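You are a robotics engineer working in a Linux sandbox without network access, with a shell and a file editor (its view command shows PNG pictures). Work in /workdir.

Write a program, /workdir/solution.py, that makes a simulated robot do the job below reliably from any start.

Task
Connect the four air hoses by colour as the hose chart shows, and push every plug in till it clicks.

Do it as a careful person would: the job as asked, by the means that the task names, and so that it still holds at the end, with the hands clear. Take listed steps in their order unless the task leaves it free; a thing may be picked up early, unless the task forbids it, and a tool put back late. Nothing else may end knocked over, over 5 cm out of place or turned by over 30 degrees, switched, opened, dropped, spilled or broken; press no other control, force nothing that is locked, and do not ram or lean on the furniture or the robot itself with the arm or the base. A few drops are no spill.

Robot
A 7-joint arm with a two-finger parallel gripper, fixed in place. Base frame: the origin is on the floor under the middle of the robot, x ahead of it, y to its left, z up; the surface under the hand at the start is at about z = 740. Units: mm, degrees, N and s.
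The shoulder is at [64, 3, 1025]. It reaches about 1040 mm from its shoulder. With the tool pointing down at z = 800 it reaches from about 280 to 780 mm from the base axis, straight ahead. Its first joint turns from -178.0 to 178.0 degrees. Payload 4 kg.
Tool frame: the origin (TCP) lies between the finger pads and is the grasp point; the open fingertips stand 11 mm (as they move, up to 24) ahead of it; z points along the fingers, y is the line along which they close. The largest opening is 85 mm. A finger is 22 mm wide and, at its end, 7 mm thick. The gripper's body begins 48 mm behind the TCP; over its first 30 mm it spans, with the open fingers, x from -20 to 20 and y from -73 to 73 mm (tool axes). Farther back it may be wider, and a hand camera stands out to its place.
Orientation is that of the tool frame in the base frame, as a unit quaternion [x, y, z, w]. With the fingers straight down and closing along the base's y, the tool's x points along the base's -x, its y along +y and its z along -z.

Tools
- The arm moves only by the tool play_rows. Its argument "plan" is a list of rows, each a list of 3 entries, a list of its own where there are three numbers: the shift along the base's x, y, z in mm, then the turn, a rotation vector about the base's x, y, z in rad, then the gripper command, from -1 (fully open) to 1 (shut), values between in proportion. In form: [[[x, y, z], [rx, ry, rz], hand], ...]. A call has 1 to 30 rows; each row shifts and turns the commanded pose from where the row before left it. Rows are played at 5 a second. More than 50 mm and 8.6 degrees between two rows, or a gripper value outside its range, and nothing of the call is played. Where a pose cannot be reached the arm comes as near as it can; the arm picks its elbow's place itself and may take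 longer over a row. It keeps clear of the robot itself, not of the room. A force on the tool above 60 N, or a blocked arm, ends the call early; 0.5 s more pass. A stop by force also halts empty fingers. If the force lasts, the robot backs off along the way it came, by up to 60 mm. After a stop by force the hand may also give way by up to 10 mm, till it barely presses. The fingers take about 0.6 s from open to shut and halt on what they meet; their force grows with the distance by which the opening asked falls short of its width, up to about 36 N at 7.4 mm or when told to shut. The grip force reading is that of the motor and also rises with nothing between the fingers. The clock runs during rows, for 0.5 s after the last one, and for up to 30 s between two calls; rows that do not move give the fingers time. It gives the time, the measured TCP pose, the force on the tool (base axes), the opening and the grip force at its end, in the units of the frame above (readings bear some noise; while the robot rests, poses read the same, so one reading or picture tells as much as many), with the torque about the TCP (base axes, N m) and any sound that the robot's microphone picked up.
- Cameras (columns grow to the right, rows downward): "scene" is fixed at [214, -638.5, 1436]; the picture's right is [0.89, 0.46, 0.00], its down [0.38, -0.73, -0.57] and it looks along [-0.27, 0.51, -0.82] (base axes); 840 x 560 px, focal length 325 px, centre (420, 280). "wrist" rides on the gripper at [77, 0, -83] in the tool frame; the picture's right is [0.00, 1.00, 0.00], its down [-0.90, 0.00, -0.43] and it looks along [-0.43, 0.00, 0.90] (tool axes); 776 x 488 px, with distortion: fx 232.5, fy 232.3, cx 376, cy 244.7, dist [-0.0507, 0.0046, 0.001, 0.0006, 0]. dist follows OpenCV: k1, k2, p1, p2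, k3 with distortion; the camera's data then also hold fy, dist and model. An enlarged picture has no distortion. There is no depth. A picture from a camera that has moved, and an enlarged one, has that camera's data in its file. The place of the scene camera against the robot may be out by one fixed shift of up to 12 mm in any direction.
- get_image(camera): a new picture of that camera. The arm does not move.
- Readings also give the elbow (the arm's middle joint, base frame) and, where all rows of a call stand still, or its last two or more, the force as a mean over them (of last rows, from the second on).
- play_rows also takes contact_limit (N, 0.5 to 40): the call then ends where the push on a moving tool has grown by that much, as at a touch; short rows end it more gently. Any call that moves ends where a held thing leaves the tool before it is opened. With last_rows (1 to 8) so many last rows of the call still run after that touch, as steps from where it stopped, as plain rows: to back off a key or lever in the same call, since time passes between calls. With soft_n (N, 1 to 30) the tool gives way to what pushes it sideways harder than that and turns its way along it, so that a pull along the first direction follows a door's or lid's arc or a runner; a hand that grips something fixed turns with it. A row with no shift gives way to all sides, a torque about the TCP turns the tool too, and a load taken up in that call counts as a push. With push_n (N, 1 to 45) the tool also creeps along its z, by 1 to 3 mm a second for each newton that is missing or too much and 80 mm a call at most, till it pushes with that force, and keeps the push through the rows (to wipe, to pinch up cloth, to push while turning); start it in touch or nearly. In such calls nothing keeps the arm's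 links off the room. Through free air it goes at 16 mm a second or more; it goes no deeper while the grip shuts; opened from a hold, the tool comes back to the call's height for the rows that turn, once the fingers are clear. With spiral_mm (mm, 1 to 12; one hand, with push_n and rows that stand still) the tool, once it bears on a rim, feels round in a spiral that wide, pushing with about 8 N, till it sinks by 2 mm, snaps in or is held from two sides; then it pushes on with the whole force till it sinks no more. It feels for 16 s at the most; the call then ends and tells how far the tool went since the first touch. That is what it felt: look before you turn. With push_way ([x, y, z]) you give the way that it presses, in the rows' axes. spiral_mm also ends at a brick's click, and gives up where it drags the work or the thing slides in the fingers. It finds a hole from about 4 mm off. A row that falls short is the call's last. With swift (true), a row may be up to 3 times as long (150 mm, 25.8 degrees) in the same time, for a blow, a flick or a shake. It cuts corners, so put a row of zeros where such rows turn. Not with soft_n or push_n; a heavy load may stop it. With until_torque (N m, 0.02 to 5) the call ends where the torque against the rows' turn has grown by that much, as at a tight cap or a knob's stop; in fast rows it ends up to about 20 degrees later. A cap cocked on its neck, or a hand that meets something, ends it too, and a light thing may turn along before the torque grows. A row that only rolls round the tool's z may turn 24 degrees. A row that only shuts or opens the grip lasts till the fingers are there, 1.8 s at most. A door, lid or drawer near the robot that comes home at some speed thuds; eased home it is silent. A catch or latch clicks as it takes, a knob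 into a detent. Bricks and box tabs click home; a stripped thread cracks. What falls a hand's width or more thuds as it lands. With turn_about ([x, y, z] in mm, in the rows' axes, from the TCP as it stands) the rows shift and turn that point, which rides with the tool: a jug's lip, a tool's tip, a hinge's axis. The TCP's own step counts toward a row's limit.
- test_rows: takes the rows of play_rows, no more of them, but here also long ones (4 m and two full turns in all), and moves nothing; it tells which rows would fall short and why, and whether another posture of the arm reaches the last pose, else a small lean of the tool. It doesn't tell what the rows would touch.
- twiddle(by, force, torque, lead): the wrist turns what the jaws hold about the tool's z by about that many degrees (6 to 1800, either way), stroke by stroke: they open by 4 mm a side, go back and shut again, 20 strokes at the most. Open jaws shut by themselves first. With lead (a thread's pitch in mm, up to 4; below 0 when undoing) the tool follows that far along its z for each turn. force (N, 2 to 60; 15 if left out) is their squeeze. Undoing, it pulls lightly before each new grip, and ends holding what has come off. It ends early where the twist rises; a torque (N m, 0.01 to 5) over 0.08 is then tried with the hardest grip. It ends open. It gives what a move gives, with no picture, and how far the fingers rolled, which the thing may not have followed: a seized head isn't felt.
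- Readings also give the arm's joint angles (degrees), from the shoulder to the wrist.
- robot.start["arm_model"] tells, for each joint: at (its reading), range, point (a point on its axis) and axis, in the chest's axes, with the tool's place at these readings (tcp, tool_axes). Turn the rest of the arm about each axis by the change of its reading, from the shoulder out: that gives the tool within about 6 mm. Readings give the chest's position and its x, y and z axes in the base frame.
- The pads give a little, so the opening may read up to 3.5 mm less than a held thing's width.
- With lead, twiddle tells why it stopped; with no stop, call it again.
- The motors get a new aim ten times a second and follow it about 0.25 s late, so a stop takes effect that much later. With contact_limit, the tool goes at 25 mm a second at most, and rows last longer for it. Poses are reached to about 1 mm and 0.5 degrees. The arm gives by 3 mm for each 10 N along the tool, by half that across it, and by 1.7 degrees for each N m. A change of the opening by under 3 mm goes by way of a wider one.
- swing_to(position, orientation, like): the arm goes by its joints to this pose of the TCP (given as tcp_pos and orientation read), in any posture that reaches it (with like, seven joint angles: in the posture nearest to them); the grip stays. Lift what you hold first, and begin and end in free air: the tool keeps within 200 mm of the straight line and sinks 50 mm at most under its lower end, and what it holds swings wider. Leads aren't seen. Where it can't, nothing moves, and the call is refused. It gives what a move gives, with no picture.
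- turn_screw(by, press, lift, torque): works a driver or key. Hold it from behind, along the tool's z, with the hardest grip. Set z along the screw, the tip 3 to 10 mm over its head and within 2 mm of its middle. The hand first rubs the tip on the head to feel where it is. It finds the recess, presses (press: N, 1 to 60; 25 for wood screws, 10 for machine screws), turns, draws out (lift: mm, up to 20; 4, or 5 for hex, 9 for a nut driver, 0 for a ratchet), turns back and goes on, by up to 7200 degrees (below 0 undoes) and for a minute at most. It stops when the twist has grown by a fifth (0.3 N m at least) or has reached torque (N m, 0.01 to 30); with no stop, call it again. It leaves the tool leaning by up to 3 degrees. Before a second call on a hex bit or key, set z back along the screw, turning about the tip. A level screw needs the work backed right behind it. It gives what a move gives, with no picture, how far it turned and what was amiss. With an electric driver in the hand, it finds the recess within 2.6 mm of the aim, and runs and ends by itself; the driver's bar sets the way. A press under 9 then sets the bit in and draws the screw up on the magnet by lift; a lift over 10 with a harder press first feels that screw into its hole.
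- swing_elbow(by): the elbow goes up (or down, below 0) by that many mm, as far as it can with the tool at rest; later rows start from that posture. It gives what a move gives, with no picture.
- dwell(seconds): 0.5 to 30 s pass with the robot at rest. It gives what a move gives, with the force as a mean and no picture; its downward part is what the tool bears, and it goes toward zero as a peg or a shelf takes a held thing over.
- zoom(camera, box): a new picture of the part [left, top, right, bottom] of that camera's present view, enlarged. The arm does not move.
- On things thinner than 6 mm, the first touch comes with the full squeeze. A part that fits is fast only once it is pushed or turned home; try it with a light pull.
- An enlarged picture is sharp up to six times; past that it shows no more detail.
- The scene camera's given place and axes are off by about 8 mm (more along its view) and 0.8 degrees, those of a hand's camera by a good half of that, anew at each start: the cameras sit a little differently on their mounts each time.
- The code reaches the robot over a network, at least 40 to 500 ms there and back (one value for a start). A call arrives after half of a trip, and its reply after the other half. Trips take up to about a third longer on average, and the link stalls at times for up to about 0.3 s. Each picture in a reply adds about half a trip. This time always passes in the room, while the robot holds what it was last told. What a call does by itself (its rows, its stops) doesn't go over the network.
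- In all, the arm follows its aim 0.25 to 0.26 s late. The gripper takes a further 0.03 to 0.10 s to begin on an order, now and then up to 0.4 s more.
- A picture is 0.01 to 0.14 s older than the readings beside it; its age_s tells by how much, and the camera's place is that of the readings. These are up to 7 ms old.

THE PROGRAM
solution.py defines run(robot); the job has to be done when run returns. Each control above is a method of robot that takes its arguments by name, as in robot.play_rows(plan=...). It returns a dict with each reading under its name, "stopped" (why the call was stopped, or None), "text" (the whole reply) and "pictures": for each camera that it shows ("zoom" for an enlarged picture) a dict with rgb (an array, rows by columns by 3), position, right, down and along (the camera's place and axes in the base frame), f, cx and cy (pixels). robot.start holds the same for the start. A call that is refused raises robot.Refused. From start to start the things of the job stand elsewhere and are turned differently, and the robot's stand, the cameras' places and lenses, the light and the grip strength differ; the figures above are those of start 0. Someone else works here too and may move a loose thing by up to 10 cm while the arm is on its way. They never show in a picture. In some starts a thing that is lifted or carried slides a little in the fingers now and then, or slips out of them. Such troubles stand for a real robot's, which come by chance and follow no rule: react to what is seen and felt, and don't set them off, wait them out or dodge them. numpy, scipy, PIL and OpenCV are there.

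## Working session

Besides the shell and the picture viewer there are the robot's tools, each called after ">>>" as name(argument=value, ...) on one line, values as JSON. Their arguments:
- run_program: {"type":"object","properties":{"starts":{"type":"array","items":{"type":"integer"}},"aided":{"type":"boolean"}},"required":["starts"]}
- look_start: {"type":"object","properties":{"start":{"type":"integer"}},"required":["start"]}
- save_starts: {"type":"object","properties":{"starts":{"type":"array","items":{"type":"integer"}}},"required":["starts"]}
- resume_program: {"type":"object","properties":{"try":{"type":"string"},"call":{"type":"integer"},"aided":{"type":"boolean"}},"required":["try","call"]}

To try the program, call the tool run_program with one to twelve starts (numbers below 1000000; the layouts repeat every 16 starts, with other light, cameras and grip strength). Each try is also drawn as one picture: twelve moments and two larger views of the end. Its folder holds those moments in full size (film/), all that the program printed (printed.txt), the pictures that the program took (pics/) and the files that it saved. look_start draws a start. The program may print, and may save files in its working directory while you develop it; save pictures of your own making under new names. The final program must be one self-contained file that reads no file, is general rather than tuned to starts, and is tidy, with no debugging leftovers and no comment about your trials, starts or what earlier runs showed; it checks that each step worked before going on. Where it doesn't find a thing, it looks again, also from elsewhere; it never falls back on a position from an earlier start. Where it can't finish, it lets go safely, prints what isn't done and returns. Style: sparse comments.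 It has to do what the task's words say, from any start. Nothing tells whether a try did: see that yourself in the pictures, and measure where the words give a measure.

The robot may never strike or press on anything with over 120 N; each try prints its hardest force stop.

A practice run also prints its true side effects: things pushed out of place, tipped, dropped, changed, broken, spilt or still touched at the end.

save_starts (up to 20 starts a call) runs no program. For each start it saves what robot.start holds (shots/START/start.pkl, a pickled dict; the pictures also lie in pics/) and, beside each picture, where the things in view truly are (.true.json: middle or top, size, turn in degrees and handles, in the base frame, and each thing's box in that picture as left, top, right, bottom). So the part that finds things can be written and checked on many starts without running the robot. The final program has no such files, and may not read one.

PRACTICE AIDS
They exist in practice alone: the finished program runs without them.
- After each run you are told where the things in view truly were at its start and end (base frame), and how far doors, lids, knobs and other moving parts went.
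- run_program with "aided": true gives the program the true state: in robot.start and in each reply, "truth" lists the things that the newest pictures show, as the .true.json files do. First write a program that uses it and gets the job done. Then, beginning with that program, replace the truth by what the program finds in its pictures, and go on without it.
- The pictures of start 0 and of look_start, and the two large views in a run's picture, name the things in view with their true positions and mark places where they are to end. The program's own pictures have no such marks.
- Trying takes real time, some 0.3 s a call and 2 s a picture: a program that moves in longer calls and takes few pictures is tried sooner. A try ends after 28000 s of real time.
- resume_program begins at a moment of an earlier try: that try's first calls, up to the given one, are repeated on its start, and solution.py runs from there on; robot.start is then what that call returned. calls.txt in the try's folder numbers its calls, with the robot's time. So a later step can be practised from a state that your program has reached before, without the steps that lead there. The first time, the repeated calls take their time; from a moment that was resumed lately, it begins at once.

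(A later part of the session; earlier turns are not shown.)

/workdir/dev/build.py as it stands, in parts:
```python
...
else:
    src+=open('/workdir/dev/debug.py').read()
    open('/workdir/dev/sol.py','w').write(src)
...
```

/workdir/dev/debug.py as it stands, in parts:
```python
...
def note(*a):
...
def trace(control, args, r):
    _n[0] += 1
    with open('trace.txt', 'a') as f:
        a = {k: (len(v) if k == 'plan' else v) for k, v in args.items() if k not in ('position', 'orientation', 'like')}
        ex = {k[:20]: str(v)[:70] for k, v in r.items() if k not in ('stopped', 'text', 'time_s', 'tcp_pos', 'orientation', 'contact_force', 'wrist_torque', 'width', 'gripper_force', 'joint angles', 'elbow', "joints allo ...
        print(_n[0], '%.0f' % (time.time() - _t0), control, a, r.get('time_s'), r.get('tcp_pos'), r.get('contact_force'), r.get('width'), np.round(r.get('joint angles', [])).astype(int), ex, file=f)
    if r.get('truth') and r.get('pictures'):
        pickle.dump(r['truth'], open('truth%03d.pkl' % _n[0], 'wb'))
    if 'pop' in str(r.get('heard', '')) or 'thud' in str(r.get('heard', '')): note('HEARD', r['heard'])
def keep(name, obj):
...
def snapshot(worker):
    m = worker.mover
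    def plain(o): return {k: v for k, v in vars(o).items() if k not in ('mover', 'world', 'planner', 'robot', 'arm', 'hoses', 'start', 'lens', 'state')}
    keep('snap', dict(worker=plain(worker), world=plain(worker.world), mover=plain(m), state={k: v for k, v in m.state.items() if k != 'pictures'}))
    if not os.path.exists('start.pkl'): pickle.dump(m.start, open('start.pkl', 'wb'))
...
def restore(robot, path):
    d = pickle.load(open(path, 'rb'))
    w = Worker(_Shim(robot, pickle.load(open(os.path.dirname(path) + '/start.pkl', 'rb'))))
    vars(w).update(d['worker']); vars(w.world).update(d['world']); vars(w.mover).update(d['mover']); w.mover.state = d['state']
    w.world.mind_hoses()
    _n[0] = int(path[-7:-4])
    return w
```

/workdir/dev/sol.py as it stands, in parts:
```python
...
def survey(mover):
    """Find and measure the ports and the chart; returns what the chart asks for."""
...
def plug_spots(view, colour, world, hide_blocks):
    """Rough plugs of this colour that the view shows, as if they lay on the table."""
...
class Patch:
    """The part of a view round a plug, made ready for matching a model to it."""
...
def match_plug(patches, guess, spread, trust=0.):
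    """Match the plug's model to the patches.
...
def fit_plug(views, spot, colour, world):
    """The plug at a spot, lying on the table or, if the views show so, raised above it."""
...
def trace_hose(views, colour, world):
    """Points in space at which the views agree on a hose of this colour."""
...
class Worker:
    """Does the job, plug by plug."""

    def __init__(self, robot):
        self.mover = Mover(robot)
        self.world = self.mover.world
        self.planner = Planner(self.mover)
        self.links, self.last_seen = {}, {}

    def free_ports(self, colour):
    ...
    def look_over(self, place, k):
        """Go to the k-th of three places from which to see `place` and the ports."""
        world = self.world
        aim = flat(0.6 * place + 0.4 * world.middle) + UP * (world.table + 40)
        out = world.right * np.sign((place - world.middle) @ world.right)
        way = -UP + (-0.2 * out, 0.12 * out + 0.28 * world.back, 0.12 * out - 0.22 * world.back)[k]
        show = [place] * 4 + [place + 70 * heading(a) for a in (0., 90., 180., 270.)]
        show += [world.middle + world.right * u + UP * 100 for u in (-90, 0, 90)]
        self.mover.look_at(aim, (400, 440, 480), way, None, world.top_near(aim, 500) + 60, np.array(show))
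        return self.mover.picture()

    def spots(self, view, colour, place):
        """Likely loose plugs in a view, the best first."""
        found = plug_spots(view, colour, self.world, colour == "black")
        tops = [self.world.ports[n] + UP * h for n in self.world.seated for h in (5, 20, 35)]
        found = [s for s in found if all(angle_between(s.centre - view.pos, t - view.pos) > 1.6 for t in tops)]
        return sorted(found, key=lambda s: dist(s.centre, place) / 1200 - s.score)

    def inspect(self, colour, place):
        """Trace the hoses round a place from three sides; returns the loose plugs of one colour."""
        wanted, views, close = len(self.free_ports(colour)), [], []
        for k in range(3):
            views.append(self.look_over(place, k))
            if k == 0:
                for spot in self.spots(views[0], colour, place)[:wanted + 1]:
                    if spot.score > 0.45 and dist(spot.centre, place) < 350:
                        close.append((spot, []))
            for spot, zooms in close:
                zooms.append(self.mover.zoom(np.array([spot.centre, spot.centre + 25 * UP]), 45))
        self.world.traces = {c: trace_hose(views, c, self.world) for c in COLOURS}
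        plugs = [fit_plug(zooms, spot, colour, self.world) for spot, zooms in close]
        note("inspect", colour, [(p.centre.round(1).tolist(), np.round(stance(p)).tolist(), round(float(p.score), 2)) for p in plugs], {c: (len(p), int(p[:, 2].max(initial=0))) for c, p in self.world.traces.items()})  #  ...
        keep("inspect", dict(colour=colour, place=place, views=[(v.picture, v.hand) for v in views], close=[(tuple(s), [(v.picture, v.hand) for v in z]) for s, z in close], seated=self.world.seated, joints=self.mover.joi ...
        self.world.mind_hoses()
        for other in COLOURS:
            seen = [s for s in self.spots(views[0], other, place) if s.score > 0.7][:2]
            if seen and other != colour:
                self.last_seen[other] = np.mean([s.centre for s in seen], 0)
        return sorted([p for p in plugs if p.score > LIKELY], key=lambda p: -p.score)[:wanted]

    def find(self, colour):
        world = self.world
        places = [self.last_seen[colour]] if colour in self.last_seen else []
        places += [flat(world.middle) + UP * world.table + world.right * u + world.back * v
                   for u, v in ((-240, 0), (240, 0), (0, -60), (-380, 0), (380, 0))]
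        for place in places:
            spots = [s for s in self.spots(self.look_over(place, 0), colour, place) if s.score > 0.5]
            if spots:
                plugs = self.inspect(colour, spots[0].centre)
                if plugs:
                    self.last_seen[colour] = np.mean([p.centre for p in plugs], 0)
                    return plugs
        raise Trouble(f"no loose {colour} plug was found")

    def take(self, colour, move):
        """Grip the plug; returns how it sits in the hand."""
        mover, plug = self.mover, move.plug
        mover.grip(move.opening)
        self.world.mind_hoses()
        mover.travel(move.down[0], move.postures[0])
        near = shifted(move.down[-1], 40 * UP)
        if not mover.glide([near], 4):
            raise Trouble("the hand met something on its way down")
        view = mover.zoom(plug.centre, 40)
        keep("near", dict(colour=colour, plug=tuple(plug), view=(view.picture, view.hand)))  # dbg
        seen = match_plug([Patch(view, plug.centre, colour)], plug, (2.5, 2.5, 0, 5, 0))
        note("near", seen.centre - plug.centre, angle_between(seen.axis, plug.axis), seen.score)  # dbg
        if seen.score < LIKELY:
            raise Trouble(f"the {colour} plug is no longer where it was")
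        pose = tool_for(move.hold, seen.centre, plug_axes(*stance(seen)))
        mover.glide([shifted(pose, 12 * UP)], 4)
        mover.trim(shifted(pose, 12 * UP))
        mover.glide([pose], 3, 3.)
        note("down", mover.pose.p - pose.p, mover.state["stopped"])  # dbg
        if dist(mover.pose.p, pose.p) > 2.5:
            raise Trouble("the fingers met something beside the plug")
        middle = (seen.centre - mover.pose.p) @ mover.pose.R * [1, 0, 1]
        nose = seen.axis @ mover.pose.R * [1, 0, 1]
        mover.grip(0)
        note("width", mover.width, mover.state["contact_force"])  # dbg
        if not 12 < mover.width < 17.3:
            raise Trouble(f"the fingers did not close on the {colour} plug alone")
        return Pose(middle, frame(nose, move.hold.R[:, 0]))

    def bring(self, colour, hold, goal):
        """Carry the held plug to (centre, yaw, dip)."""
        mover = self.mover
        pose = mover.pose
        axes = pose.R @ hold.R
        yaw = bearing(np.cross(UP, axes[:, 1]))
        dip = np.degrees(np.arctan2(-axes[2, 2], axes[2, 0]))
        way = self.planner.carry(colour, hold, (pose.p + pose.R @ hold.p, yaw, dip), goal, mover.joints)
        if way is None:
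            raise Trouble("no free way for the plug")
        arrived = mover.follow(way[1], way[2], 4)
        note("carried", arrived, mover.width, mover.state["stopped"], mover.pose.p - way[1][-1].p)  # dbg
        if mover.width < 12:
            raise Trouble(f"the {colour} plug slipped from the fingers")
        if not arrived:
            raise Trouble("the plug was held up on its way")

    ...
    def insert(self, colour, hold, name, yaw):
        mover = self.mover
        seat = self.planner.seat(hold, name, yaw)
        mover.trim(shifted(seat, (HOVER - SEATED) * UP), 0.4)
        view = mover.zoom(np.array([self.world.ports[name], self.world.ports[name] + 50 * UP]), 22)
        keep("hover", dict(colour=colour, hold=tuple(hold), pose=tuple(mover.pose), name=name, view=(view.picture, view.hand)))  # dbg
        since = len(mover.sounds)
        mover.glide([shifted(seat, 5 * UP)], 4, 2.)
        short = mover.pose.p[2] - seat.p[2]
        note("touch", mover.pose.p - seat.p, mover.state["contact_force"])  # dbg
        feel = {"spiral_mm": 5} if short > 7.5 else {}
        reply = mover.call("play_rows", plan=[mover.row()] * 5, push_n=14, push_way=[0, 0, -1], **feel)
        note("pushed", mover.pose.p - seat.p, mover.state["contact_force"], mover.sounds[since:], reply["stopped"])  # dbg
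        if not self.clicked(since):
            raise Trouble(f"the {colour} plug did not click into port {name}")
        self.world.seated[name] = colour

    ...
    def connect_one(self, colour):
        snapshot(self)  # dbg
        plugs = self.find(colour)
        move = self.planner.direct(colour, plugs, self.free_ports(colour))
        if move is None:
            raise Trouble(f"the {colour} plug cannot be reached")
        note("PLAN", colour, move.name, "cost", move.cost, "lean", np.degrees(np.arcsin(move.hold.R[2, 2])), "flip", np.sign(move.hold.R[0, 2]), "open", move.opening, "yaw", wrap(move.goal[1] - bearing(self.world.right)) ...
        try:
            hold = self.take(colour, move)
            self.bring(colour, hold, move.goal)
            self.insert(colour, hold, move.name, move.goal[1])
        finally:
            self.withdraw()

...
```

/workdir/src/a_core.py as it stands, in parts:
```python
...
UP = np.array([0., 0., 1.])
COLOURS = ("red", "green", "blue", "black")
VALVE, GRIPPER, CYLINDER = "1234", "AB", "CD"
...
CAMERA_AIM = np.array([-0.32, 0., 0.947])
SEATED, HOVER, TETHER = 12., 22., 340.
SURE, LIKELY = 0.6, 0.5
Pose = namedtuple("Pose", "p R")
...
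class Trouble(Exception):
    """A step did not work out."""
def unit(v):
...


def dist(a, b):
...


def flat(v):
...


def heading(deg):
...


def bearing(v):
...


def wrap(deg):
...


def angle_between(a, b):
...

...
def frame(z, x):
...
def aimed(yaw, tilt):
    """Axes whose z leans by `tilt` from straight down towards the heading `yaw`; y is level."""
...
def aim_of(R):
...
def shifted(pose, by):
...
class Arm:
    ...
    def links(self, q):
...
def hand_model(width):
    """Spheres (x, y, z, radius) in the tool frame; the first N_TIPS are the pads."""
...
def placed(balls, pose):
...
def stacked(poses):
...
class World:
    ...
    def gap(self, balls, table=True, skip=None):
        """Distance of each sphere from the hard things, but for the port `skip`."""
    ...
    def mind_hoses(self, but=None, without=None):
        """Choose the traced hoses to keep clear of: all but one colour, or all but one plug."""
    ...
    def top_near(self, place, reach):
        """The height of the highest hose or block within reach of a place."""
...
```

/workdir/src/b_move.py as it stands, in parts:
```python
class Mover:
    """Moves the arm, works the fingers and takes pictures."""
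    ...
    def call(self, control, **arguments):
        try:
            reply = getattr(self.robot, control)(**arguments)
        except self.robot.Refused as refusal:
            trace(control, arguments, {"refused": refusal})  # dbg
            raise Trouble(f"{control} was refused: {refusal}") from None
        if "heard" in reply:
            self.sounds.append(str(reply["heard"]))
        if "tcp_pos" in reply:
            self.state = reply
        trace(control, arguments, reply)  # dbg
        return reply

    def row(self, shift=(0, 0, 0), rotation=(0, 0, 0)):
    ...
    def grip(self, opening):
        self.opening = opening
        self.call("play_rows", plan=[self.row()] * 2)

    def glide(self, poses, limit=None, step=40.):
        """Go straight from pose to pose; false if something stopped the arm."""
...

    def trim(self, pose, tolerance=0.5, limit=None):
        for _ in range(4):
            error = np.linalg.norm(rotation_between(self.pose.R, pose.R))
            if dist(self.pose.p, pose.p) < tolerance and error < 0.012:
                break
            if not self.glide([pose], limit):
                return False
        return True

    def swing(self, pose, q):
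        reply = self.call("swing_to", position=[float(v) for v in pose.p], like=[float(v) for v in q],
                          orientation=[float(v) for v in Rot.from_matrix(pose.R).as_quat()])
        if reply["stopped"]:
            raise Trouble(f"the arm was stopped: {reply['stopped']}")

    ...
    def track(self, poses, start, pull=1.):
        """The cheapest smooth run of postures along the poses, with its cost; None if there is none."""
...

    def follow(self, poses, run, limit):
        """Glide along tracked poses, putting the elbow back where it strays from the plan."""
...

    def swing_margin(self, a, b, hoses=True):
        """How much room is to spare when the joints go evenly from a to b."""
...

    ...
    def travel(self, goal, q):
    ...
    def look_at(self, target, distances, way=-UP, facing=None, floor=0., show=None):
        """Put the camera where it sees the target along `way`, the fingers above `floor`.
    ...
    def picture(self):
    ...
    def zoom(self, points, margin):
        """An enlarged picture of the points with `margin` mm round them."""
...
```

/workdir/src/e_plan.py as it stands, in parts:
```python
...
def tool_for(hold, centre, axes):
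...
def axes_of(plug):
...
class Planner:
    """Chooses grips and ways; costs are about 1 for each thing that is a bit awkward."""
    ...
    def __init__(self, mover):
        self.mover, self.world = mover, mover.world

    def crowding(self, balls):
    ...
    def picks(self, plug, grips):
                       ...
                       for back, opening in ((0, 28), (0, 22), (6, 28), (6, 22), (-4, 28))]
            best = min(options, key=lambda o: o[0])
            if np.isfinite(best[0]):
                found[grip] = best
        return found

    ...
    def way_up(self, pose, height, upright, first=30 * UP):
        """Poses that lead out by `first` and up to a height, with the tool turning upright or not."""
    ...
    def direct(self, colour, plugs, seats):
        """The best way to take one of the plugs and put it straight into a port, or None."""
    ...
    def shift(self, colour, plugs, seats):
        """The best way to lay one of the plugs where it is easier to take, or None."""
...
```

View /workdir/dev/t.png

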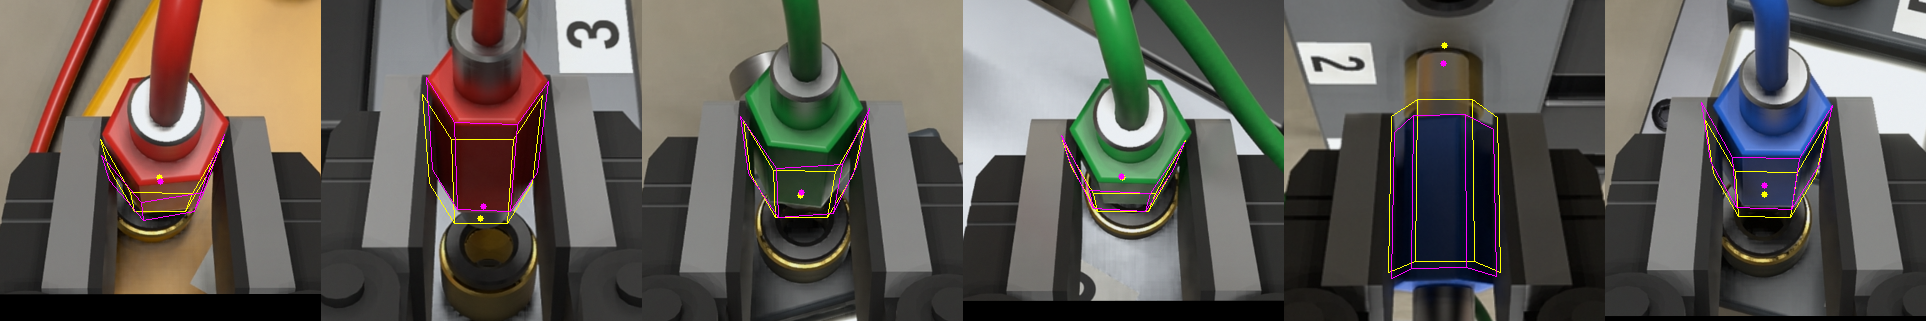

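```bash
cd /workdir && cat > src/f_work.py <<'E'


class Worker:
    """Does the job, plug by plug."""

    def __init__(self, robot):
        self.mover = Mover(robot)
        self.world = self.mover.world
        self.planner = Planner(self.mover)
        self.links, self.last_seen, self.shifts = {}, {}, 0

    def free_ports(self, colour):
        return [name for name in self.links[colour] if name not in self.world.seated]

    def look_over(self, place, k):
        """Go to the k-th of three places from which to see `place` and the ports."""
        world = self.world
        aim = flat(0.65 * place + 0.35 * world.middle) + UP * (world.table + 30)
        out = world.right * (1 if (place - world.middle) @ world.right > 0 else -1)
        way = -UP + (-0.2 * out, 0.15 * out + 0.3 * world.back, 0.15 * out - 0.25 * world.back)[k]
        show = [place] * 4 + [place + 70 * heading(a) for a in (0., 90., 180., 270.)]
        show += [world.ports[name] + 30 * UP for name in "14AD"]
        self.mover.look_at(aim, (350, 390, 440), way, None, world.top_near(aim, 500) + 60, np.array(show))
        return self.mover.picture()

    def spots(self, view, colour, place, on_blocks=False):
        """Likely loose plugs in a view, the best first."""
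        found = plug_spots(view, colour, self.world, colour == "black" and not on_blocks)
        tops = [self.world.ports[n] + UP * h for n in self.world.seated for h in (5, 20, 35)]
        found = [s for s in found if all(angle_between(s.centre - view.pos, t - view.pos) > 1.6 for t in tops)]
        return sorted(found, key=lambda s: dist(s.centre, place) / 1200 - s.score)

    def inspect(self, colour, place, thorough):
        """Trace the hoses round a place from three sides; returns the loose plugs of one colour."""
        world, wanted = self.world, len(self.free_ports(colour))
        for _ in range(2):
            views = [self.look_over(place, 0)]
            spots = self.spots(views[0], colour, place, thorough)
            spots = [s for s in spots if s.score > (0.33 if thorough else 0.48)][:wanted + (3 if thorough else 1)]
            if not spots:
                return []
            if thorough or dist(spots[0].centre, place) < 120:
                break
            place = spots[0].centre
        close = [(spot, []) for spot in spots if dist(spot.centre, place) < 330]
        for k in range(3):
            if k:
                views.append(self.look_over(place, k))
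            for spot, zooms in close:
                ray = unit(views[0].pos - spot.centre)
                zooms.append(self.mover.zoom(np.array([spot.centre, spot.centre + 60 * ray]), 42))
        world.traces = {c: trace_hose(views, c, world) for c in COLOURS}
        plugs = [fit_plug(zooms, spot, colour, world) for spot, zooms in close]
        note("inspect", colour, [(p.centre.round(1).tolist(), np.round([bearing(p.axis), np.degrees(np.arcsin(p.axis[2]))]).tolist(), round(float(p.score), 2)) for p in plugs], {c: (len(p), int(p[:, 2].max(initial=0))) for c, p in world.traces.items()})  # dbg
        keep("inspect", dict(colour=colour, place=place, views=[(v.picture, v.hand) for v in views], close=[(tuple(s), [(v.picture, v.hand) for v in z]) for s, z in close], seated=world.seated, joints=self.mover.joints))  # dbg
        for other in COLOURS:
            if other != colour and self.free_ports(other):
                seen = [s for s in self.spots(views[0], other, place) if s.score > 0.7][:2]
                if seen:
                    self.last_seen[other] = seen[0].centre
                    ends = [s.centre + t * s.axis for s in seen for t in (-21, -16, 16, 21)]
                    world.traces[other] = np.vstack([world.traces[other], ends])
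        world.mind_hoses()
        found = []
        for plug in sorted(plugs, key=lambda p: -p.score):
            loose = all(dist(plug.centre, world.ports[n] + SEATED * UP) > 12 for n in world.seated)
            if plug.score > LIKELY and loose and all(dist(plug.centre, p.centre) > 12 for p in found):
                found.append(plug)
        return found[:wanted]

    def find(self, colour):
        world = self.world
        places = [self.last_seen[colour]] if colour in self.last_seen else []
        places += [flat(world.middle) + UP * world.table + world.right * u + world.back * v
                   for u, v in ((-240, 0), (240, 0), (0, -60), (0, 90), (-380, 0), (380, 0))]
        for thorough, place in itertools.product((False, True), places):
            plugs = self.inspect(colour, place, thorough)
            if plugs:
                self.last_seen[colour] = np.mean([p.centre for p in plugs], 0)
                return plugs
        raise Trouble(f"no loose {colour} plug was found")

    def take(self, colour, move):
        """Grip the plug; returns how it sits in the hand."""
        mover, plug, way = self.mover, move.plug, move.way
        mover.grip(move.opening)
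        self.world.mind_hoses()
        down, postures = way.poses[:way.rising][::-1], way.postures[:way.rising][::-1]
        mover.travel(down[0], postures[0])
        if not mover.follow(down[1:], postures[1:], 4):
            raise Trouble("the hand met something on its way down")
        view = mover.zoom(plug.centre, 40)
        keep("near", dict(colour=colour, plug=tuple(plug), view=(view.picture, view.hand)))  # dbg
        seen = match_plug([Patch(view, plug.centre, colour)], plug, (3, 3, 0, 6, 0))
        moved = seen.centre - plug.centre
        note("near", moved @ axes_of(plug), angle_between(seen.axis, plug.axis), seen.score)  # dbg
        if seen.score < LIKELY - 0.05 or np.linalg.norm(moved) > 10:
            raise Trouble(f"the {colour} plug is no longer where it was")
        # From low behind, the camera tells little about the place along the plug.
        if abs(unit(view.pos - plug.centre) @ plug.axis) > 0.75:
            seen = seen._replace(centre=seen.centre - plug.axis * (moved @ plug.axis))
        pose = tool_for(move.hold, seen.centre, axes_of(seen))
        mover.glide([shifted(pose, 14 * UP)], 4)
        mover.trim(shifted(pose, 14 * UP), 1.3)
        mover.glide([pose], 3, 3.)
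        note("down", mover.pose.p - pose.p, mover.state["stopped"])  # dbg
        if not mover.state["stopped"] and mover.pose.p[2] > pose.p[2] + 0.8:
            mover.glide([pose], 3, 1.)
        if mover.pose.p[2] > pose.p[2] + 2.2:
            raise Trouble("the fingers met something beside the plug")
        middle = (seen.centre - mover.pose.p) @ mover.pose.R * [1, 0, 1]
        nose = seen.axis @ mover.pose.R * [1, 0, 1]
        mover.grip(0)
        note("width", mover.width, mover.state["contact_force"])  # dbg
        if not HELD < mover.width < 17.3:
            raise Trouble(f"the fingers did not close on the {colour} plug alone")
        return Pose(middle, frame(nose, move.hold.R[:, 0]))

    def bring(self, way, trail):
        """Carry the held plug along a way, noting the poses passed in `trail`."""
        mover = self.mover
        for _ in range(3):
            done = len(trail) - 1
            arrived = mover.follow(way.poses[done:], way.postures[done:], 4, trail)
            note("carried", arrived, mover.width, mover.state["stopped"], mover.state["contact_force"])  # dbg
            if mover.width < HELD:
                raise Trouble("the plug slipped in the fingers")
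            if arrived:
                return
            if np.linalg.norm(mover.state["contact_force"]) > 3:
                break
        raise Trouble("the plug was held up on its way")

    def clicked(self, since):
        events = [s for s in self.mover.sounds[since:] if "snap" in s or "click" in s or "pop" in s]
        return bool(events) and "pop" not in events[-1]

    def push(self, force, **options):
        self.mover.call("play_rows", plan=[self.mover.row()] * 8, push_n=force, push_way=[0, 0, -1], **options)

    def insert(self, colour, hold, name, yaw):
        mover = self.mover
        for spiral in (5, 7, 9):
            seat = self.planner.seat(hold, name, yaw)
            hover = shifted(seat, HOVER * UP)
            mover.settle(hover)
            view = mover.zoom(np.array([self.world.ports[name], self.world.ports[name] + 50 * UP]), 22)  # dbg
            keep("hover", dict(colour=colour, hold=tuple(hold), pose=tuple(mover.pose), name=name, width=mover.width, view=(view.picture, view.hand)))  # dbg
            note("hover", mover.pose.p - hover.p)  # dbg
            since = len(mover.sounds)
            mover.glide([shifted(seat, 4 * UP)], 4, 2.)
            note("touch", (mover.pose.p - seat.p) @ aimed(yaw, 0), mover.state["contact_force"])  # dbg
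            self.push(14, spiral_mm=spiral)
            note("pushed", (mover.pose.p - seat.p) @ aimed(yaw, 0), mover.state["contact_force"], mover.sounds[since:], mover.state["stopped"], mover.width)  # dbg
            if not self.clicked(since) and mover.width > HELD and abs(mover.pose.p[2] - seat.p[2]) < 7:
                self.push(20)
                note("pushed more", (mover.pose.p - seat.p) @ aimed(yaw, 0), mover.state["contact_force"], mover.sounds[since:])  # dbg
            if self.clicked(since):
                self.world.seated[name] = colour
                return
            mover.glide([shifted(mover.pose, UP * (hover.p[2] - mover.pose.p[2]))], 15, 5.)
            if mover.width < HELD:
                break
        raise Trouble(f"the {colour} plug did not click into port {name}")

    def lay(self, pose):
        """Lower the held plug from just above the table till it lies."""
        self.mover.glide([shifted(pose, -10.5 * UP)], 2.5, 2.)

    def withdraw(self, from_port):
        """Let go and get the hand out into free air."""
        mover = self.mover
        mover.grip(26)
        pose, best = mover.pose, None
        firsts = [-d * pose.R[:, 2] for d in (40, 25)] if from_port else [30 * UP]
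        for k, (first, upright) in enumerate(itertools.product(firsts, (0, 1))):
            poses = self.planner.way_up(pose, self.world.top_near(pose.p, 250) + 50, upright, first)
            room = self.world.gap(placed(hand_model(26), stacked(poses))).min()
            run = mover.track(poses, mover.joints, 6)
            if run and room > 1 and (best is None or run[1] + k < best[0]):
                best = run[1] + k, poses, run[0]
        if best is None or not mover.follow(best[1], best[2], 5):
            note("withdraw trouble", best is None, mover.state["stopped"])  # dbg
            mover.glide([shifted(mover.pose, 40 * UP)], 5)

    def choose(self, colour, plugs):
        planner = self.planner
        seats = {name: {grip: planner.seats(colour, name, grip) for grip in planner.GRIPS}
                 for name in self.free_ports(colour)}
        move = planner.direct(colour, plugs, seats)
        if move is None or move.cost > 8 + 3 * self.shifts:
            other = planner.shift(colour, plugs, seats)
            note("direct", move and move.cost, "shift", other and other.cost)  # dbg
            if other and (move is None or other.cost + 1 + 3 * self.shifts < move.cost):
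                return other
        if move is None:
            raise Trouble(f"the {colour} plug cannot be reached")
        return move

    def connect_one(self, colour):
        snapshot(self)  # dbg
        mover = self.mover
        move = self.choose(colour, self.find(colour))
        end = move.way.poses[-1]
        yaw = aim_of(end.R @ move.hold.R)[0]
        note("PLAN", colour, move.port, "cost", move.cost, "lean", round(np.degrees(np.arcsin(move.hold.R[2, 2]))), "flip", np.sign(move.hold.R[0, 2]), "open", move.opening, "yaw", wrap(yaw - bearing(self.world.right)), move.plug.centre, end.p)  # dbg
        trail, at_port = [], False
        try:
            hold = self.take(colour, move)
            trail.append(shifted(mover.pose, 10 * UP))
            self.bring(move.way, trail)
            if move.port:
                self.insert(colour, hold, move.port, yaw)
                self.shifts, at_port = 0, True
            else:
                self.lay(end)
                self.last_seen[colour] = end.p
                self.shifts += 1
        except Trouble:
            self.planner.failed.append((move.plug.centre, move.hold.R[:, 2]))
            if trail and mover.width > 2.5 and mover.retrace(trail[::-1]):
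                self.lay(trail[0])
            raise
        finally:
            self.withdraw(at_port)

    def check_ports(self):
        """Look at the ports from two sides."""
        world, mover, views = self.world, self.mover, []
        for way in (0.45 * world.back + 0.3 * world.right, 0.45 * world.back - 0.45 * world.right):
            ports = np.array(list(world.ports.values()))
            mover.look_at(world.middle, (280, 330, 380), way - UP, None, world.top_near(world.middle, 400) + 50, ports)
            views.append([mover.zoom(np.array([world.ports[n] + 15 * UP for n in row]), 35) for row in (VALVE, GRIPPER + CYLINDER)])
        keep("final", dict(seated=world.seated, views=[[(v.picture, v.hand) for v in vs] for vs in views]))  # dbg

    def work(self):
        self.mover.grip(28)
        self.links = survey(self.mover)
        keep("world", dict(ports=self.world.ports, back=self.world.back, chart=self.world.chart, mount=self.mover.mount, links=self.links))  # dbg
        self.connect_all()

    def connect_all(self):
        for colour in COLOURS:
            for _ in range(6):
                if self.free_ports(colour):
                    try:
                        self.connect_one(colour)
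                    except Trouble as trouble:
                        note("TROUBLE", trouble)  # dbg
                        continue
        self.check_ports()


def run(robot):
    worker = Worker(robot)
    worker.work()
    print(sorted(worker.world.seated))
E
python3 - <<'E'
s=open('/workdir/src/a_core.py').read()
s=s.replace('SEATED, HOVER, TETHER = 12., 22., 340.','SEATED, HOVER, TETHER, HELD = 12., 22., 340., 11.5')
open('/workdir/src/a_core.py','w').write(s)
s=open('/workdir/src/b_move.py').read()
a=s.index('    def trim(');b=s.index('    def swing(')
s=s[:a]+'''    def trim(self, pose, tolerance):
        for _ in range(2):
            if dist(self.pose.p, pose.p) > tolerance:
                self.glide([pose], 4)

    def settle(self, pose):
        """Make up the last few millimetres to a pose; the joints do that more exactly than rows."""
        self.trim(pose, 4)
        if 0.5 < dist(self.pose.p, pose.p) < 6:
            self.swing(pose, self.joints)

'''+s[b:]
a=s.index('    def follow(');b=s.index('    def swing_margin(')
s=s[:a]+'''    def follow(self, poses, run, limit, trail=None):
        """Glide along tracked poses, putting the elbow back where it strays from the plan."""
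        for i in range(0, len(poses), 4):
            j = min(i + 4, len(poses))
            if not self.glide(poses[i:j], limit):
                passed = i + int(np.argmin([dist(self.pose.p, pose.p) for pose in poses[i:j]]))
                if trail is not None:
                    trail += poses[i:passed]
                return False
            if trail is not None:
                trail += poses[i:j]
            if j < len(poses) and abs(self.joints - run[j - 1]).max() > 25:
                if self.swing_margin(self.joints, run[j - 1], hoses=False) > 0:
                    self.swing(poses[j - 1], run[j - 1])
        return True

    def retrace(self, poses):
        run = self.track(poses, self.joints, 6)
        return self.follow(poses, run[0], 5) if run else self.glide(poses, 5)

'''+s[b:]
s=s.replace('''        if "heard" in reply:
            self.sounds.append(str(reply["heard"]))
''','''        self.sounds += reply.get("heard", [])
''') if False else s
open('/workdir/src/b_move.py','w').write(s)
s=open('/workdir/src/e_plan.py').read()
s=s.replace("self.mover, self.world = mover, mover.world\n","self.mover, self.world, self.failed = mover, mover.world, []\n")
s=s.replace('''            best = min(options, key=lambda o: o[0])
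            if np.isfinite(best[0]):
                found[grip] = best
''','''            cost, hold, opening = min(options, key=lambda o: o[0])
            cost += sum(1 + 3 * (angle_between(nose, hold.R[:, 2]) < 15)
                        for centre, nose in self.failed if dist(centre, plug.centre) < 15)
            if np.isfinite(cost):
                found[grip] = cost, hold, opening
''')
open('/workdir/src/e_plan.py','w').write(s)
s=open('/workdir/dev/debug.py').read()
s=s.replace("mover=plain(m),","mover=plain(m), failed=worker.planner.failed,").replace("w.mover.state = d['state']","w.mover.state = d['state']; w.planner.failed = d['failed']")
open('/workdir/dev/debug.py','w').write(s)
E
grep -o "'heard[^}]*" runs/012_start0/trace.txt | head; python3 dev/build.py dev
```

```text
'heard': 'snap', 'stopped in row 5': 'it sank and bears again, or is held from two sides; the commanded pose'
'heard': 'snap', 'stopped in row 5': 'it sank and bears again, or is held from two sides; the commanded pose'
'heard': 'snap'
'heard': 'snap', 'stopped in row 5': 'it sank and bears again, or is held from two sides; the commanded pose'
```

>>> run_program(starts=[5,12,3,1], aided=true)

```text
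start 5: the program ran to its end; ended at 1440 s after 468 calls; force stops 0; side effects: none; picture: runs/013_start5/film.png
truly, at the start (base frame, mm): blue air hose middle [537.0, 265.0, 743.0]; blue hose plug middle [545.0, 144.0, 747.0], turned 91.0 degrees; blue hose plug middle [588.0, 156.0, 747.0], turned 114.0 degrees; red air hose middle [457.0, 209.0, 743.0]; red hose plug middle [391.0, 109.0, 747.0], turned 94.0 degrees; red hose plug middle [432.0, 91.0, 747.0], turned 62.0 degrees; green air hose middle [508.0, -375.0, 743.0]; green hose plug middle [424.0, -302.0, 747.0], turned 70.0 degrees; green hose plug middle [453.0, -260.0, 747.0], turned 105.0 degrees; black air hose middle [482.0, -481.0, 743.0]; black hose plug middle [440.0, -367.0, 747.0], turned 54.0 degrees; black hose plug middle [498.0, -359.0, 747.0], turned -82.0 degrees; hose chart middle [733.0, -226.0, 873.0], turned -104.0 degrees
truly, at the end (base frame, mm): blue air hose middle [418.0, -84.0, 813.0]; blue hose plug middle [384.0, -180.0, 807.0], turned -88.0 degrees; blue hose plug middle [485.0, -49.0, 747.0], turned 4.0 degrees; red air hose middle [491.0, 5.0, 835.0]; red hose plug middle [544.0, -89.0, 808.0], turned 163.0 degrees; red hose plug middle [384.0, 5.0, 807.0], turned -94.0 degrees; green air hose middle [499.0, -243.0, 814.0]; green hose plug middle [384.0, -240.0, 807.0], turned -100.0 degrees; green hose plug middle [544.0, -150.0, 807.0], turned -14.0 degrees; black air hose middle [466.0, -140.0, 834.0]; black hose plug middle [544.0, -209.0, 808.0], turned 110.0 degrees; black hose plug middle [383.0, -56.0, 807.0], turned 98.0 degrees; hose chart middle [733.0, -226.0, 873.0], turned -104.0 degrees
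['2', '3', '4', 'A', 'B', 'C', 'D']

start 12: the program ran to its end; ended at 1458 s after 508 calls; force stops 0; side effects: none; picture: runs/013_start12/film.png
truly, at the start (base frame, mm): blue air hose middle [872.0, -208.0, 743.0]; blue hose plug middle [772.0, -275.0, 747.0], turned 46.0 degrees; blue hose plug middle [804.0, -307.0, 747.0], turned 45.0 degrees; red air hose middle [749.0, -59.0, 743.0]; red hose plug middle [669.0, -150.0, 747.0], turned 85.0 degrees; red hose plug middle [708.0, -173.0, 747.0], turned 57.0 degrees; green air hose middle [209.0, -552.0, 743.0]; green hose plug middle [239.0, -435.0, 747.0], turned 63.0 degrees; green hose plug middle [280.0, -454.0, 747.0], turned 30.0 degrees; black air hose middle [288.0, -724.0, 743.0]; black hose plug middle [360.0, -628.0, 747.0], turned 40.0 degrees; black hose plug middle [390.0, -661.0, 747.0], turned 8.0 degrees
truly, at the end (base frame, mm): blue air hose middle [537.0, -419.0, 820.0]; blue hose plug middle [427.0, -399.0, 807.0], turned -68.0 degrees; blue hose plug middle [646.0, -406.0, 807.0], turned 39.0 degrees; red air hose middle [586.0, -347.0, 803.0]; red hose plug middle [557.0, -268.0, 809.0], turned -117.0 degrees; red hose plug middle [604.0, -448.0, 807.0], turned 130.0 degrees; green air hose middle [462.0, -517.0, 833.0]; green hose plug middle [561.0, -491.0, 807.0], turned -21.0 degrees; green hose plug middle [385.0, -441.0, 807.0], turned -122.0 degrees; black air hose middle [476.0, -408.0, 831.0]; black hose plug middle [518.0, -534.0, 807.0], turned -169.0 degrees; black hose plug middle [515.0, -310.0, 807.0], turned 95.0 degrees; hose chart middle [689.0, -636.0, 873.0], turned -137.0 degrees
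['1', '2', '3', '4', 'A', 'B', 'C', 'D']

start 3: the program ran to its end; ended at 1330 s after 461 calls; force stops 0; side effects: none; picture: runs/013_start3/film.png
truly, at the start (base frame, mm): blue air hose middle [711.0, -323.0, 743.0]; blue hose plug middle [596.0, -355.0, 747.0], turned 27.0 degrees; blue hose plug middle [615.0, -396.0, 747.0], turned 27.0 degrees; red air hose middle [598.0, -222.0, 743.0]; red hose plug middle [495.0, -284.0, 747.0], turned 67.0 degrees; red hose plug middle [525.0, -317.0, 747.0], turned 39.0 degrees; green air hose middle [22.0, -701.0, 743.0]; green hose plug middle [127.0, -642.0, 747.0], turned 17.0 degrees; green hose plug middle [141.0, -685.0, 747.0], turned -16.0 degrees; black air hose middle [70.0, -550.0, 743.0]; black hose plug middle [182.0, -505.0, 747.0], turned 9.0 degrees; black hose plug middle [191.0, -549.0, 747.0], turned -23.0 degrees
truly, at the end (base frame, mm): blue air hose middle [321.0, -377.0, 795.0]; blue hose plug middle [286.0, -469.0, 808.0], turned 9.0 degrees; red air hose middle [379.0, -447.0, 852.0]; red hose plug middle [416.0, -339.0, 808.0], turned -139.0 degrees; red hose plug middle [462.0, -519.0, 807.0], turned -88.0 degrees; green air hose middle [321.0, -542.0, 802.0]; green hose plug middle [243.0, -512.0, 807.0], turned -161.0 degrees; green hose plug middle [419.0, -562.0, 808.0], turned -39.0 degrees; black air hose middle [277.0, -376.0, 780.0]; black hose plug middle [374.0, -381.0, 807.0], turned 107.0 degrees; black hose plug middle [196.0, -520.0, 747.0], turned -26.0 degrees; hose chart middle [661.0, -577.0, 873.0], turned -131.0 degrees
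['2', '3', 'A', 'B', 'C', 'D']

start 1: the program ran to its end; ended at 1631 s after 636 calls; force stops 0; side effects: none; picture: runs/013_start1/film.png
truly, at the start (base frame, mm): blue air hose middle [546.0, -340.0, 743.0]; blue hose plug middle [431.0, -376.0, 747.0], turned 28.0 degrees; blue hose plug middle [452.0, -416.0, 747.0], turned 28.0 degrees; red air hose middle [513.0, -196.0, 743.0]; red hose plug middle [464.0, -305.0, 747.0], turned 112.0 degrees; red hose plug middle [497.0, -315.0, 747.0], turned 58.0 degrees; green air hose middle [248.0, -724.0, 743.0]; green hose plug middle [247.0, -604.0, 747.0], turned -1.0 degrees; green hose plug middle [292.0, -612.0, 747.0], turned -100.0 degrees; black air hose middle [75.0, -696.0, 743.0]; black hose plug middle [184.0, -644.0, 747.0], turned -50.0 degrees; black hose plug middle [195.0, -688.0, 747.0], turned 80.0 degrees
truly, at the end (base frame, mm): blue air hose middle [321.0, -436.0, 803.0]; blue hose plug middle [250.0, -505.0, 807.0], turned 150.0 degrees; blue hose plug middle [440.0, -459.0, 747.0], turned -59.0 degrees; red air hose middle [386.0, -451.0, 809.0]; red hose plug middle [427.0, -553.0, 808.0], turned -51.0 degrees; red hose plug middle [268.0, -437.0, 757.0], turned -102.0 degrees; green air hose middle [153.0, -587.0, 766.0]; green hose plug middle [207.0, -548.0, 808.0], turned -3.0 degrees; green hose plug middle [271.0, -622.0, 747.0], turned 117.0 degrees; black air hose middle [240.0, -672.0, 781.0]; black hose plug middle [119.0, -565.0, 747.0], turned 25.0 degrees; black hose plug middle [342.0, -639.0, 808.0], turned -141.0 degrees; hose chart middle [609.0, -632.0, 873.0], turned -137.0 degrees
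['2', '4', 'A', 'C', 'D']
```

```bash
cd /workdir; cat > dev/brief.sh <<'E'
#!/bin/bash
for d in "$@"; do echo "== $d"; grep -v -E "labels|chart|hover|touch|carried True|\] down .*None|\] width 1[3-6]" $d/log.txt | sed -e "s/{'red.*//" -e 's/stopped in row [0-9]*: //' -e 's/; the commanded pose is now the measured one//' -e 's/it sank and bears again, or is held from two sides/SANK/' -e 's/  */ /g' | cut -c1-200; done
E
chmod +x dev/brief.sh; dev/brief.sh runs/013_start5 runs/013_start12
```

```text
== runs/013_start5
[36] calibration [ 0.41 -3.07 1.71] [-0.15 0.22 -0.65] z 796.84 err [0.21 0.38 2.37] [5 7 6 7 2 5 4 3] 2.51
[48] inspect red [([432.6, 91.5, 747.3], [-112.0, 0.0], 0.74), ([391.2, 108.9, 747.3], [-112.0, 0.0], 0.75)] 
[48] PLAN red A cost 3.31 lean 55 flip 1.0 open 28 yaw -0.19 [432.55 91.48 747.32] [383.03 -13.16 843.91]
[55] near [-0. 1.35 -0.92] 0.24 0.66
[66] pushed [ 0.03 0.03 -0.91] [-2.7, -3.2, 8.9] [] None 16.2
[67] pushed more [-0.37 -0.27 2.69] [-3.4, -1.7, 21.6] ['snap']
[83] inspect red [([381.2, 96.8, 747.3], [-173.0, 0.0], 0.71), ([532.3, 16.3, 812.3], [-6.0, -22.0], 0.27)] 
[83] PLAN red 2 cost 6.09 lean 45 flip -1.0 open 28 yaw -50.19 [381.24 96.76 747.32] [ 529.46 -101.31 842.13]
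[87] near [-0. -0.6 1.76] 0.28 0.62
[99] pushed [ 1.56 -1.3 1.85] [0.2, -0.4, -0.2] ['snap'] SANK 16.0
[113] inspect green [([454.2, -260.9, 747.3], [127.0, 0.0], 0.69), ([426.4, -303.5, 747.3], [117.0, 0.0], 0.67)] 
[113] PLAN green D cost 4.12 lean 35 flip -1.0 open 28 yaw 169.81 [ 426.39 -303.5 747.32] [ 389.53 -221.04 839.98]
[118] near [ 0. -2.67 2.53] 0.25 0.64
[129] pushed [ 1.68 -1.6 1.11] [-1.0, -0.3, -1.2] ['snap'] SANK 16.0
[143] inspect green [([464.1, -249.6, 747.3], [112.0, 0.0], 0.69), ([396.3, -267.5, 849.1], [-72.0, 44.0], 0.19)] 
[143] PLAN green 3 cost 6.31 lean 45 flip -1.0 open 28 yaw -60.19 [ 464.11 -249.57 747.32] [ 528.34 -158.64 842.13]
[148] near [ 0. -1.9 2.5] 0.26 0.61
[162] pushed [ 1.15 -0.08 0.76] [-0.4, -0.5, 1.4] ['snap'] SANK 15.1
[176] inspect blue [([587.4, 157.3, 747.3], [-74.0, 0.0], 0.72), ([544.1, 145.0, 747.3], [-76.0, 0.0], 0.71)] 
[176] PLAN blue C cost 6.63 lean 55 flip 1.0 open 28 yaw -0.19 [544.11 144.99 747.32] [ 385.18 -197.51 843.96]
[183] near [-0. 1.04 0.39] 0.18 0.67
[196] pushed [1.39 0.68 2.11] [-1.2, 0.2, -1.2] ['snap'] SANK 16.3
[207] inspect blue [([535.3, 64.2, 747.3], [30.0, -0.0], 0.62)] 
[207] direct 10.65 shift 8.54
[207] PLAN blue None cost 8.54 lean -25 flip 1.0 open 28 yaw 29.81 [535.35 64.25 747.32] [437.08 85.14 777.72]
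[211] near [-0. 0.88 -6.56] 0.35 0.6
[224] HEARD thud
[233] inspect blue [([423.5, 100.5, 747.3], [5.0, 0.0], 0.7)] 
[233] PLAN blue 1 cost 10.19 lean 10 flip -1.0 open 28 yaw -170.19 [423.53 100.47 747.32] [539.84 -10. 833.62]
[237] near [ 0. -0.85 2.94] 0.17 0.7
[250] pushed [-0.33 2.28 -1.96] [0.2, 0.9, 0.6] [] SANK 13.7
[251] pushed more [ 0.15 2.46 -1.16] [-3.7, 3.0, 19.1] []
[257] pushed [ 0.62 -0.81 -0.66] [0.0, -1.0, 0.9] [] SANK 13.7
[258] pushed more [ 1. -0.64 -0.26] [-2.4, 2.0, 20.5] []
[264] pushed [-0.9 0.35 -2.36] [0.3, -0.5, 1.5] [] SANK 13.7
[265] pushed more [-0.43 0.53 -1.56] [-2.7, 3.7, 20.8] []
[275] TROUBLE the blue plug did not click into port 1
[288] inspect blue [([420.8, 103.5, 747.3], [18.0, 0.0], 0.74), ([304.8, -65.6, 767.5], [-106.0, 11.0], 0.2)] 
[288] direct 11.73 shift 6.84
[288] PLAN blue None cost 6.84 lean 0 flip 1.0 open 28 yaw 29.81 [420.78 103.51 747.32] [483.7 91.16 775.32]
[292] near [-0. 1.27 -0.18] 0.29 0.74
[315] inspect blue [([483.9, 91.5, 747.3], [-14.0, 0.0], 0.57), ([343.4, -35.4, 814.4], [35.0, 59.0], 0.17)] 
[315] PLAN blue 1 cost 7.43 lean 10 flip -1.0 open 28 yaw -170.19 [483.94 91.48 747.32] [539.84 -10. 833.62]
[320] near [-0. -0.25 5.6 ] 6.04 0.51
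[333] pushed [ 3.97 -0.88 -0.67] [-1.4, -0.5, 0.5] [] SANK 16.1
[334] pushed more [ 3.7 -0.52 2.13] [-6.4, 0.2, 18.2] []
[340] pushed [ 2.5 -0.02 1.13] [0.0, 0.1, 1.6] [] SANK 16.1
[341] pushed more [2.74 0.32 1.63] [-3.5, 1.6, 20.1] []
[347] pushed [2.22 0.43 1.13] [1.0, 0.3, 1.1] [] SANK 16.1
[348] pushed more [2.4 0.57 2.03] [-4.8, 3.0, 19.4] []
[354] TROUBLE the blue plug did not click into port 1
[368] inspect blue [([481.5, -50.4, 747.3], [76.0, 0.0], 0.73), ([395.6, -109.5, 875.8], [126.0, -36.0], 0.27)] 
[368] direct None shift None
[368] TROUBLE the blue plug cannot be reached
[381] inspect black [([402.6, -349.2, 747.3], [166.0, 0.0], 0.65), ([493.3, -233.2, 747.3], [118.0, 0.0], 0.47)] 
[381] PLAN black 4 cost 10.49 lean 35 flip -1.0 open 28 yaw -40.19 [ 402.57 -349.2 747.32] [ 532.53 -224.57 839.99]
[388] near [ 0. -1.12 2.79] 0.68 0.65
[400] pushed [ 1.56 2.3 -1.06] [-0.1, -0.9, -1.7] ['snap'] SANK 15.9
[414] inspect black [([488.1, -241.9, 752.8], [166.0, -25.0], 0.63)] 
[414] direct 13.39 shift 10.45
[414] PLAN black None cost 10.45 lean 30 flip -1.0 open 28 yaw -60.19 [ 488.14 -241.86 752.76] [ 342.31 -415.33 777.61]
[418] near [-0. -1.83 3.45] 0.33 0.64
[440] inspect black [([374.7, -387.0, 747.3], [-149.0, 0.0], 0.67), ([219.5, -266.7, 747.3], [-0.0, 0.0], 0.27)] 
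[440] PLAN black B cost 9.61 lean 45 flip 1.0 open 28 yaw -20.19 [ 374.66 -386.98 747.32] [377.42 -73.99 842.12]
[446] near [0. 1.92 1.05] 0.02 0.7
[458] pushed [1.04 0.67 2.03] [1.2, 0.8, -0.9] ['snap'] SANK 13.9
== runs/013_start12
[62] calibration [4.29 1.14 2.88] [0.43 0.33 0.19] z 797.57 err [0.13 0.32 1.63] [7 9 7 5 3 4 2 3] 2.06
[74] inspect red [([708.1, -172.3, 748.0], [-121.0, 0.0], 0.69), ([669.1, -149.6, 748.0], [-120.0, 0.0], 0.7)] 
[74] PLAN red A cost 6.28 lean 22 flip -1.0 open 28 yaw 3.92 [ 669.09 -149.61 748.03] [ 544.11 -284.78 837.53]
[80] near [-0. -0.38 1.05] 0.07 0.69
[91] pushed [0.91 0.22 3.95] [-0.3, 0.2, 1.0] [] SANK 15.4
[92] pushed more [1.26 0.18 4.45] [-5.6, 1.0, 19.3] []
[97] pushed [0.61 0.34 3.25] [-0.4, -0.4, 0.8] ['snap'] SANK 15.4
[113] inspect red [([696.3, -191.3, 748.0], [-24.0, 0.0], 0.74), ([497.6, -206.0, 748.0], [-107.0, -0.0], 0.22)] 
[113] PLAN red 2 cost 6.7 lean 55 flip 1.0 open 28 yaw -156.08 [ 696.28 -191.32 748.03] [ 609.05 -433.53 844.63]
[118] near [-0. 0.32 -0.57] 0.1 0.65
[129] pushed [2.74 0.65 1.75] [-0.6, 0.3, 0.1] ['snap'] SANK 15.8
[143] inspect green [([279.2, -456.5, 748.0], [65.0, 0.0], 0.69), ([238.5, -437.2, 748.0], [65.0, 0.0], 0.69)] 
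[143] PLAN green D cost 3.35 lean 35 flip -1.0 open 28 yaw -166.08 [ 279.23 -456.53 748.03] [ 394.34 -424.87 840.72]
[147] near [-0. -0.66 0.5 ] 0.36 0.66
[159] pushed [2.17 0.21 1.78] [0.5, -1.7, -0.4] ['snap'] SANK 16.0
[170] inspect green [([242.8, -429.6, 748.0], [120.0, -0.0], 0.65)] 
[170] PLAN green 3 cost 6.25 lean 35 flip -1.0 open 28 yaw -96.08 [ 242.84 -429.61 748.03] [ 548.09 -476.46 840.7 ]
[174] near [-0. -0.27 0.43] 0.17 0.65
[185] pushed [2.13 1.05 1.93] [-0.7, 0.1, 0.2] ['snap'] SANK 14.1
[200] inspect blue [([804.5, -306.8, 748.0], [-136.0, 0.0], 0.74), ([772.9, -274.7, 748.0], [-135.0, 0.0], 0.71)] 
[200] direct None shift 6.79
[200] PLAN blue None cost 6.79 lean -25 flip 1.0 open 28 yaw 43.92 [ 772.91 -274.74 748.03] [ 650.57 -247.83 778.43]
[205] near [ 0. 0.55 -0.63] 0.64 0.71
[228] inspect blue [([799.8, -309.8, 748.0], [-74.0, -0.0], 0.73), ([653.2, -246.8, 748.0], [178.0, 0.0], 0.24)] 
[228] PLAN blue 1 cost 6.61 lean 55 flip 1.0 open 28 yaw -156.08 [ 799.79 -309.8 748.03] [ 651.45 -391.06 844.68]
[232] near [-0. 0.69 -0.56] 0.26 0.67
[247] pushed [16.07 0.72 0.07] [-1.2, 0.1, 1.1] [] SANK 14.0
[248] pushed more [16.78 1.2 1.17] [-6.6, 7.1, 19.9] []
[254] pushed [-3.48 -0.36 2.57] [2.7, 3.8, 9.0] [] None 14.0
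[255] pushed more [-3.81 0.18 3.07] [-0.6, 6.5, 21.5] []
[261] pushed [4.3 1.7 5.27] [-1.2, -0.2, 11.3] [] None 14.0
[262] pushed more [4.28 2.24 5.57] [-3.7, 3.3, 20.5] []
[274] TROUBLE the blue plug did not click into port 1
[286] inspect blue [([781.8, -293.3, 748.0], [17.0, 0.0], 0.61), ([732.1, -264.5, 748.0], [91.0, 0.0], 0.22)] 
[286] PLAN blue 1 cost 5.78 lean 55 flip 1.0 open 28 yaw -156.08 [ 781.8 -293.3 748.03] [ 651.45 -391.06 840.68]
[291] near [-0. 0.22 -0.77] 0.57 0.57
[304] pushed [2.18 0.43 1.78] [-0.1, -1.4, 0.6] ['snap'] SANK 14.1
[331] inspect blue [([598.3, -203.5, 748.0], [97.0, 0.0], 0.72), ([630.5, -364.4, 797.8], [80.0, -49.0], 0.28)] 
[331] direct 8.22 shift 2.76
[331] PLAN blue None cost 2.76 lean 0 flip -1.0 open 28 yaw -136.08 [ 598.29 -203.52 748.03] [ 640.98 -106.88 776.03]
[336] near [ 0. -0.38 0.47] 0.01 0.71
[358] inspect blue [([636.3, -114.2, 748.0], [80.0, 0.0], 0.63), ([631.8, -374.6, 748.0], [-111.0, 0.0], 0.15)] 
[358] PLAN blue C cost 5.29 lean 45 flip 1.0 open 28 yaw -146.08 [ 636.33 -114.23 748.03] [ 430.36 -381.59 842.86]
[363] near [-0. -0.09 -0.96] 0.11 0.78
[374] pushed [ 2.36 -1.35 1.44] [-0.3, 1.1, 0.6] ['snap'] SANK 14.2
[390] inspect black [([359.0, -629.6, 748.0], [42.0, -0.0], 0.69), ([389.2, -662.8, 748.0], [42.0, 0.0], 0.71)] 
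[390] direct 13.16 shift 2.97
[390] PLAN black None cost 2.97 lean 0 flip -1.0 open 28 yaw 133.92 [ 358.99 -629.6 748.03] [ 367.48 -607.08 776.03]
[395] near [ 0. -0.62 1. ] 0.1 0.6
[420] inspect black [([393.9, -657.6, 748.0], [-4.0, 0.0], 0.62), ([369.3, -607.5, 748.0], [-0.0, 0.0], 0.65), ([87.1, -508.0, 748.0], [-90.0, 0.0], 0.32)] 
[420] PLAN black B cost 7.86 lean 55 flip 1.0 open 28 yaw 43.92 [ 393.94 -657.62 748.03] [ 514.84 -328.42 844.63]
[425] near [-0. -0.23 -0.43] 0.76 0.65
[439] pushed [-0.11 0.44 1.63] [1.1, -0.8, -1.9] ['snap'] SANK 16.0
[453] inspect black [([385.0, -534.5, 748.0], [-81.0, 0.0], 0.51), ([89.9, -516.0, 748.0], [45.0, 0.0], 0.31)] 
[453] direct 16.27 shift 11.31
[453] PLAN black None cost 11.31 lean 0 flip 1.0 open 28 yaw 103.92 [ 384.97 -534.51 748.03] [ 395.23 -578.27 776.03]
[457] near [ 0. 0.44 -2.72] 0.56 0.54
[477] inspect black [([394.6, -578.6, 748.0], [-69.0, 0.0], 0.56)] 
[477] direct 18.41 shift 15.32
[477] PLAN black 4 cost 18.41 lean 35 flip 1.0 open 28 yaw -26.08 [ 394.65 -578.6 748.03] [ 499.81 -541.05 840.68]
[482] near [ 0. 0.22 -0.83] 1.44 0.69
[496] pushed [-0.1 -0.63 0.9 ] [6.1, -0.5, 6.4] [] None 15.3
[497] pushed more [ 0.13 -0.97 3.7 ] [1.7, 3.1, 19.7] ['snap']
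```

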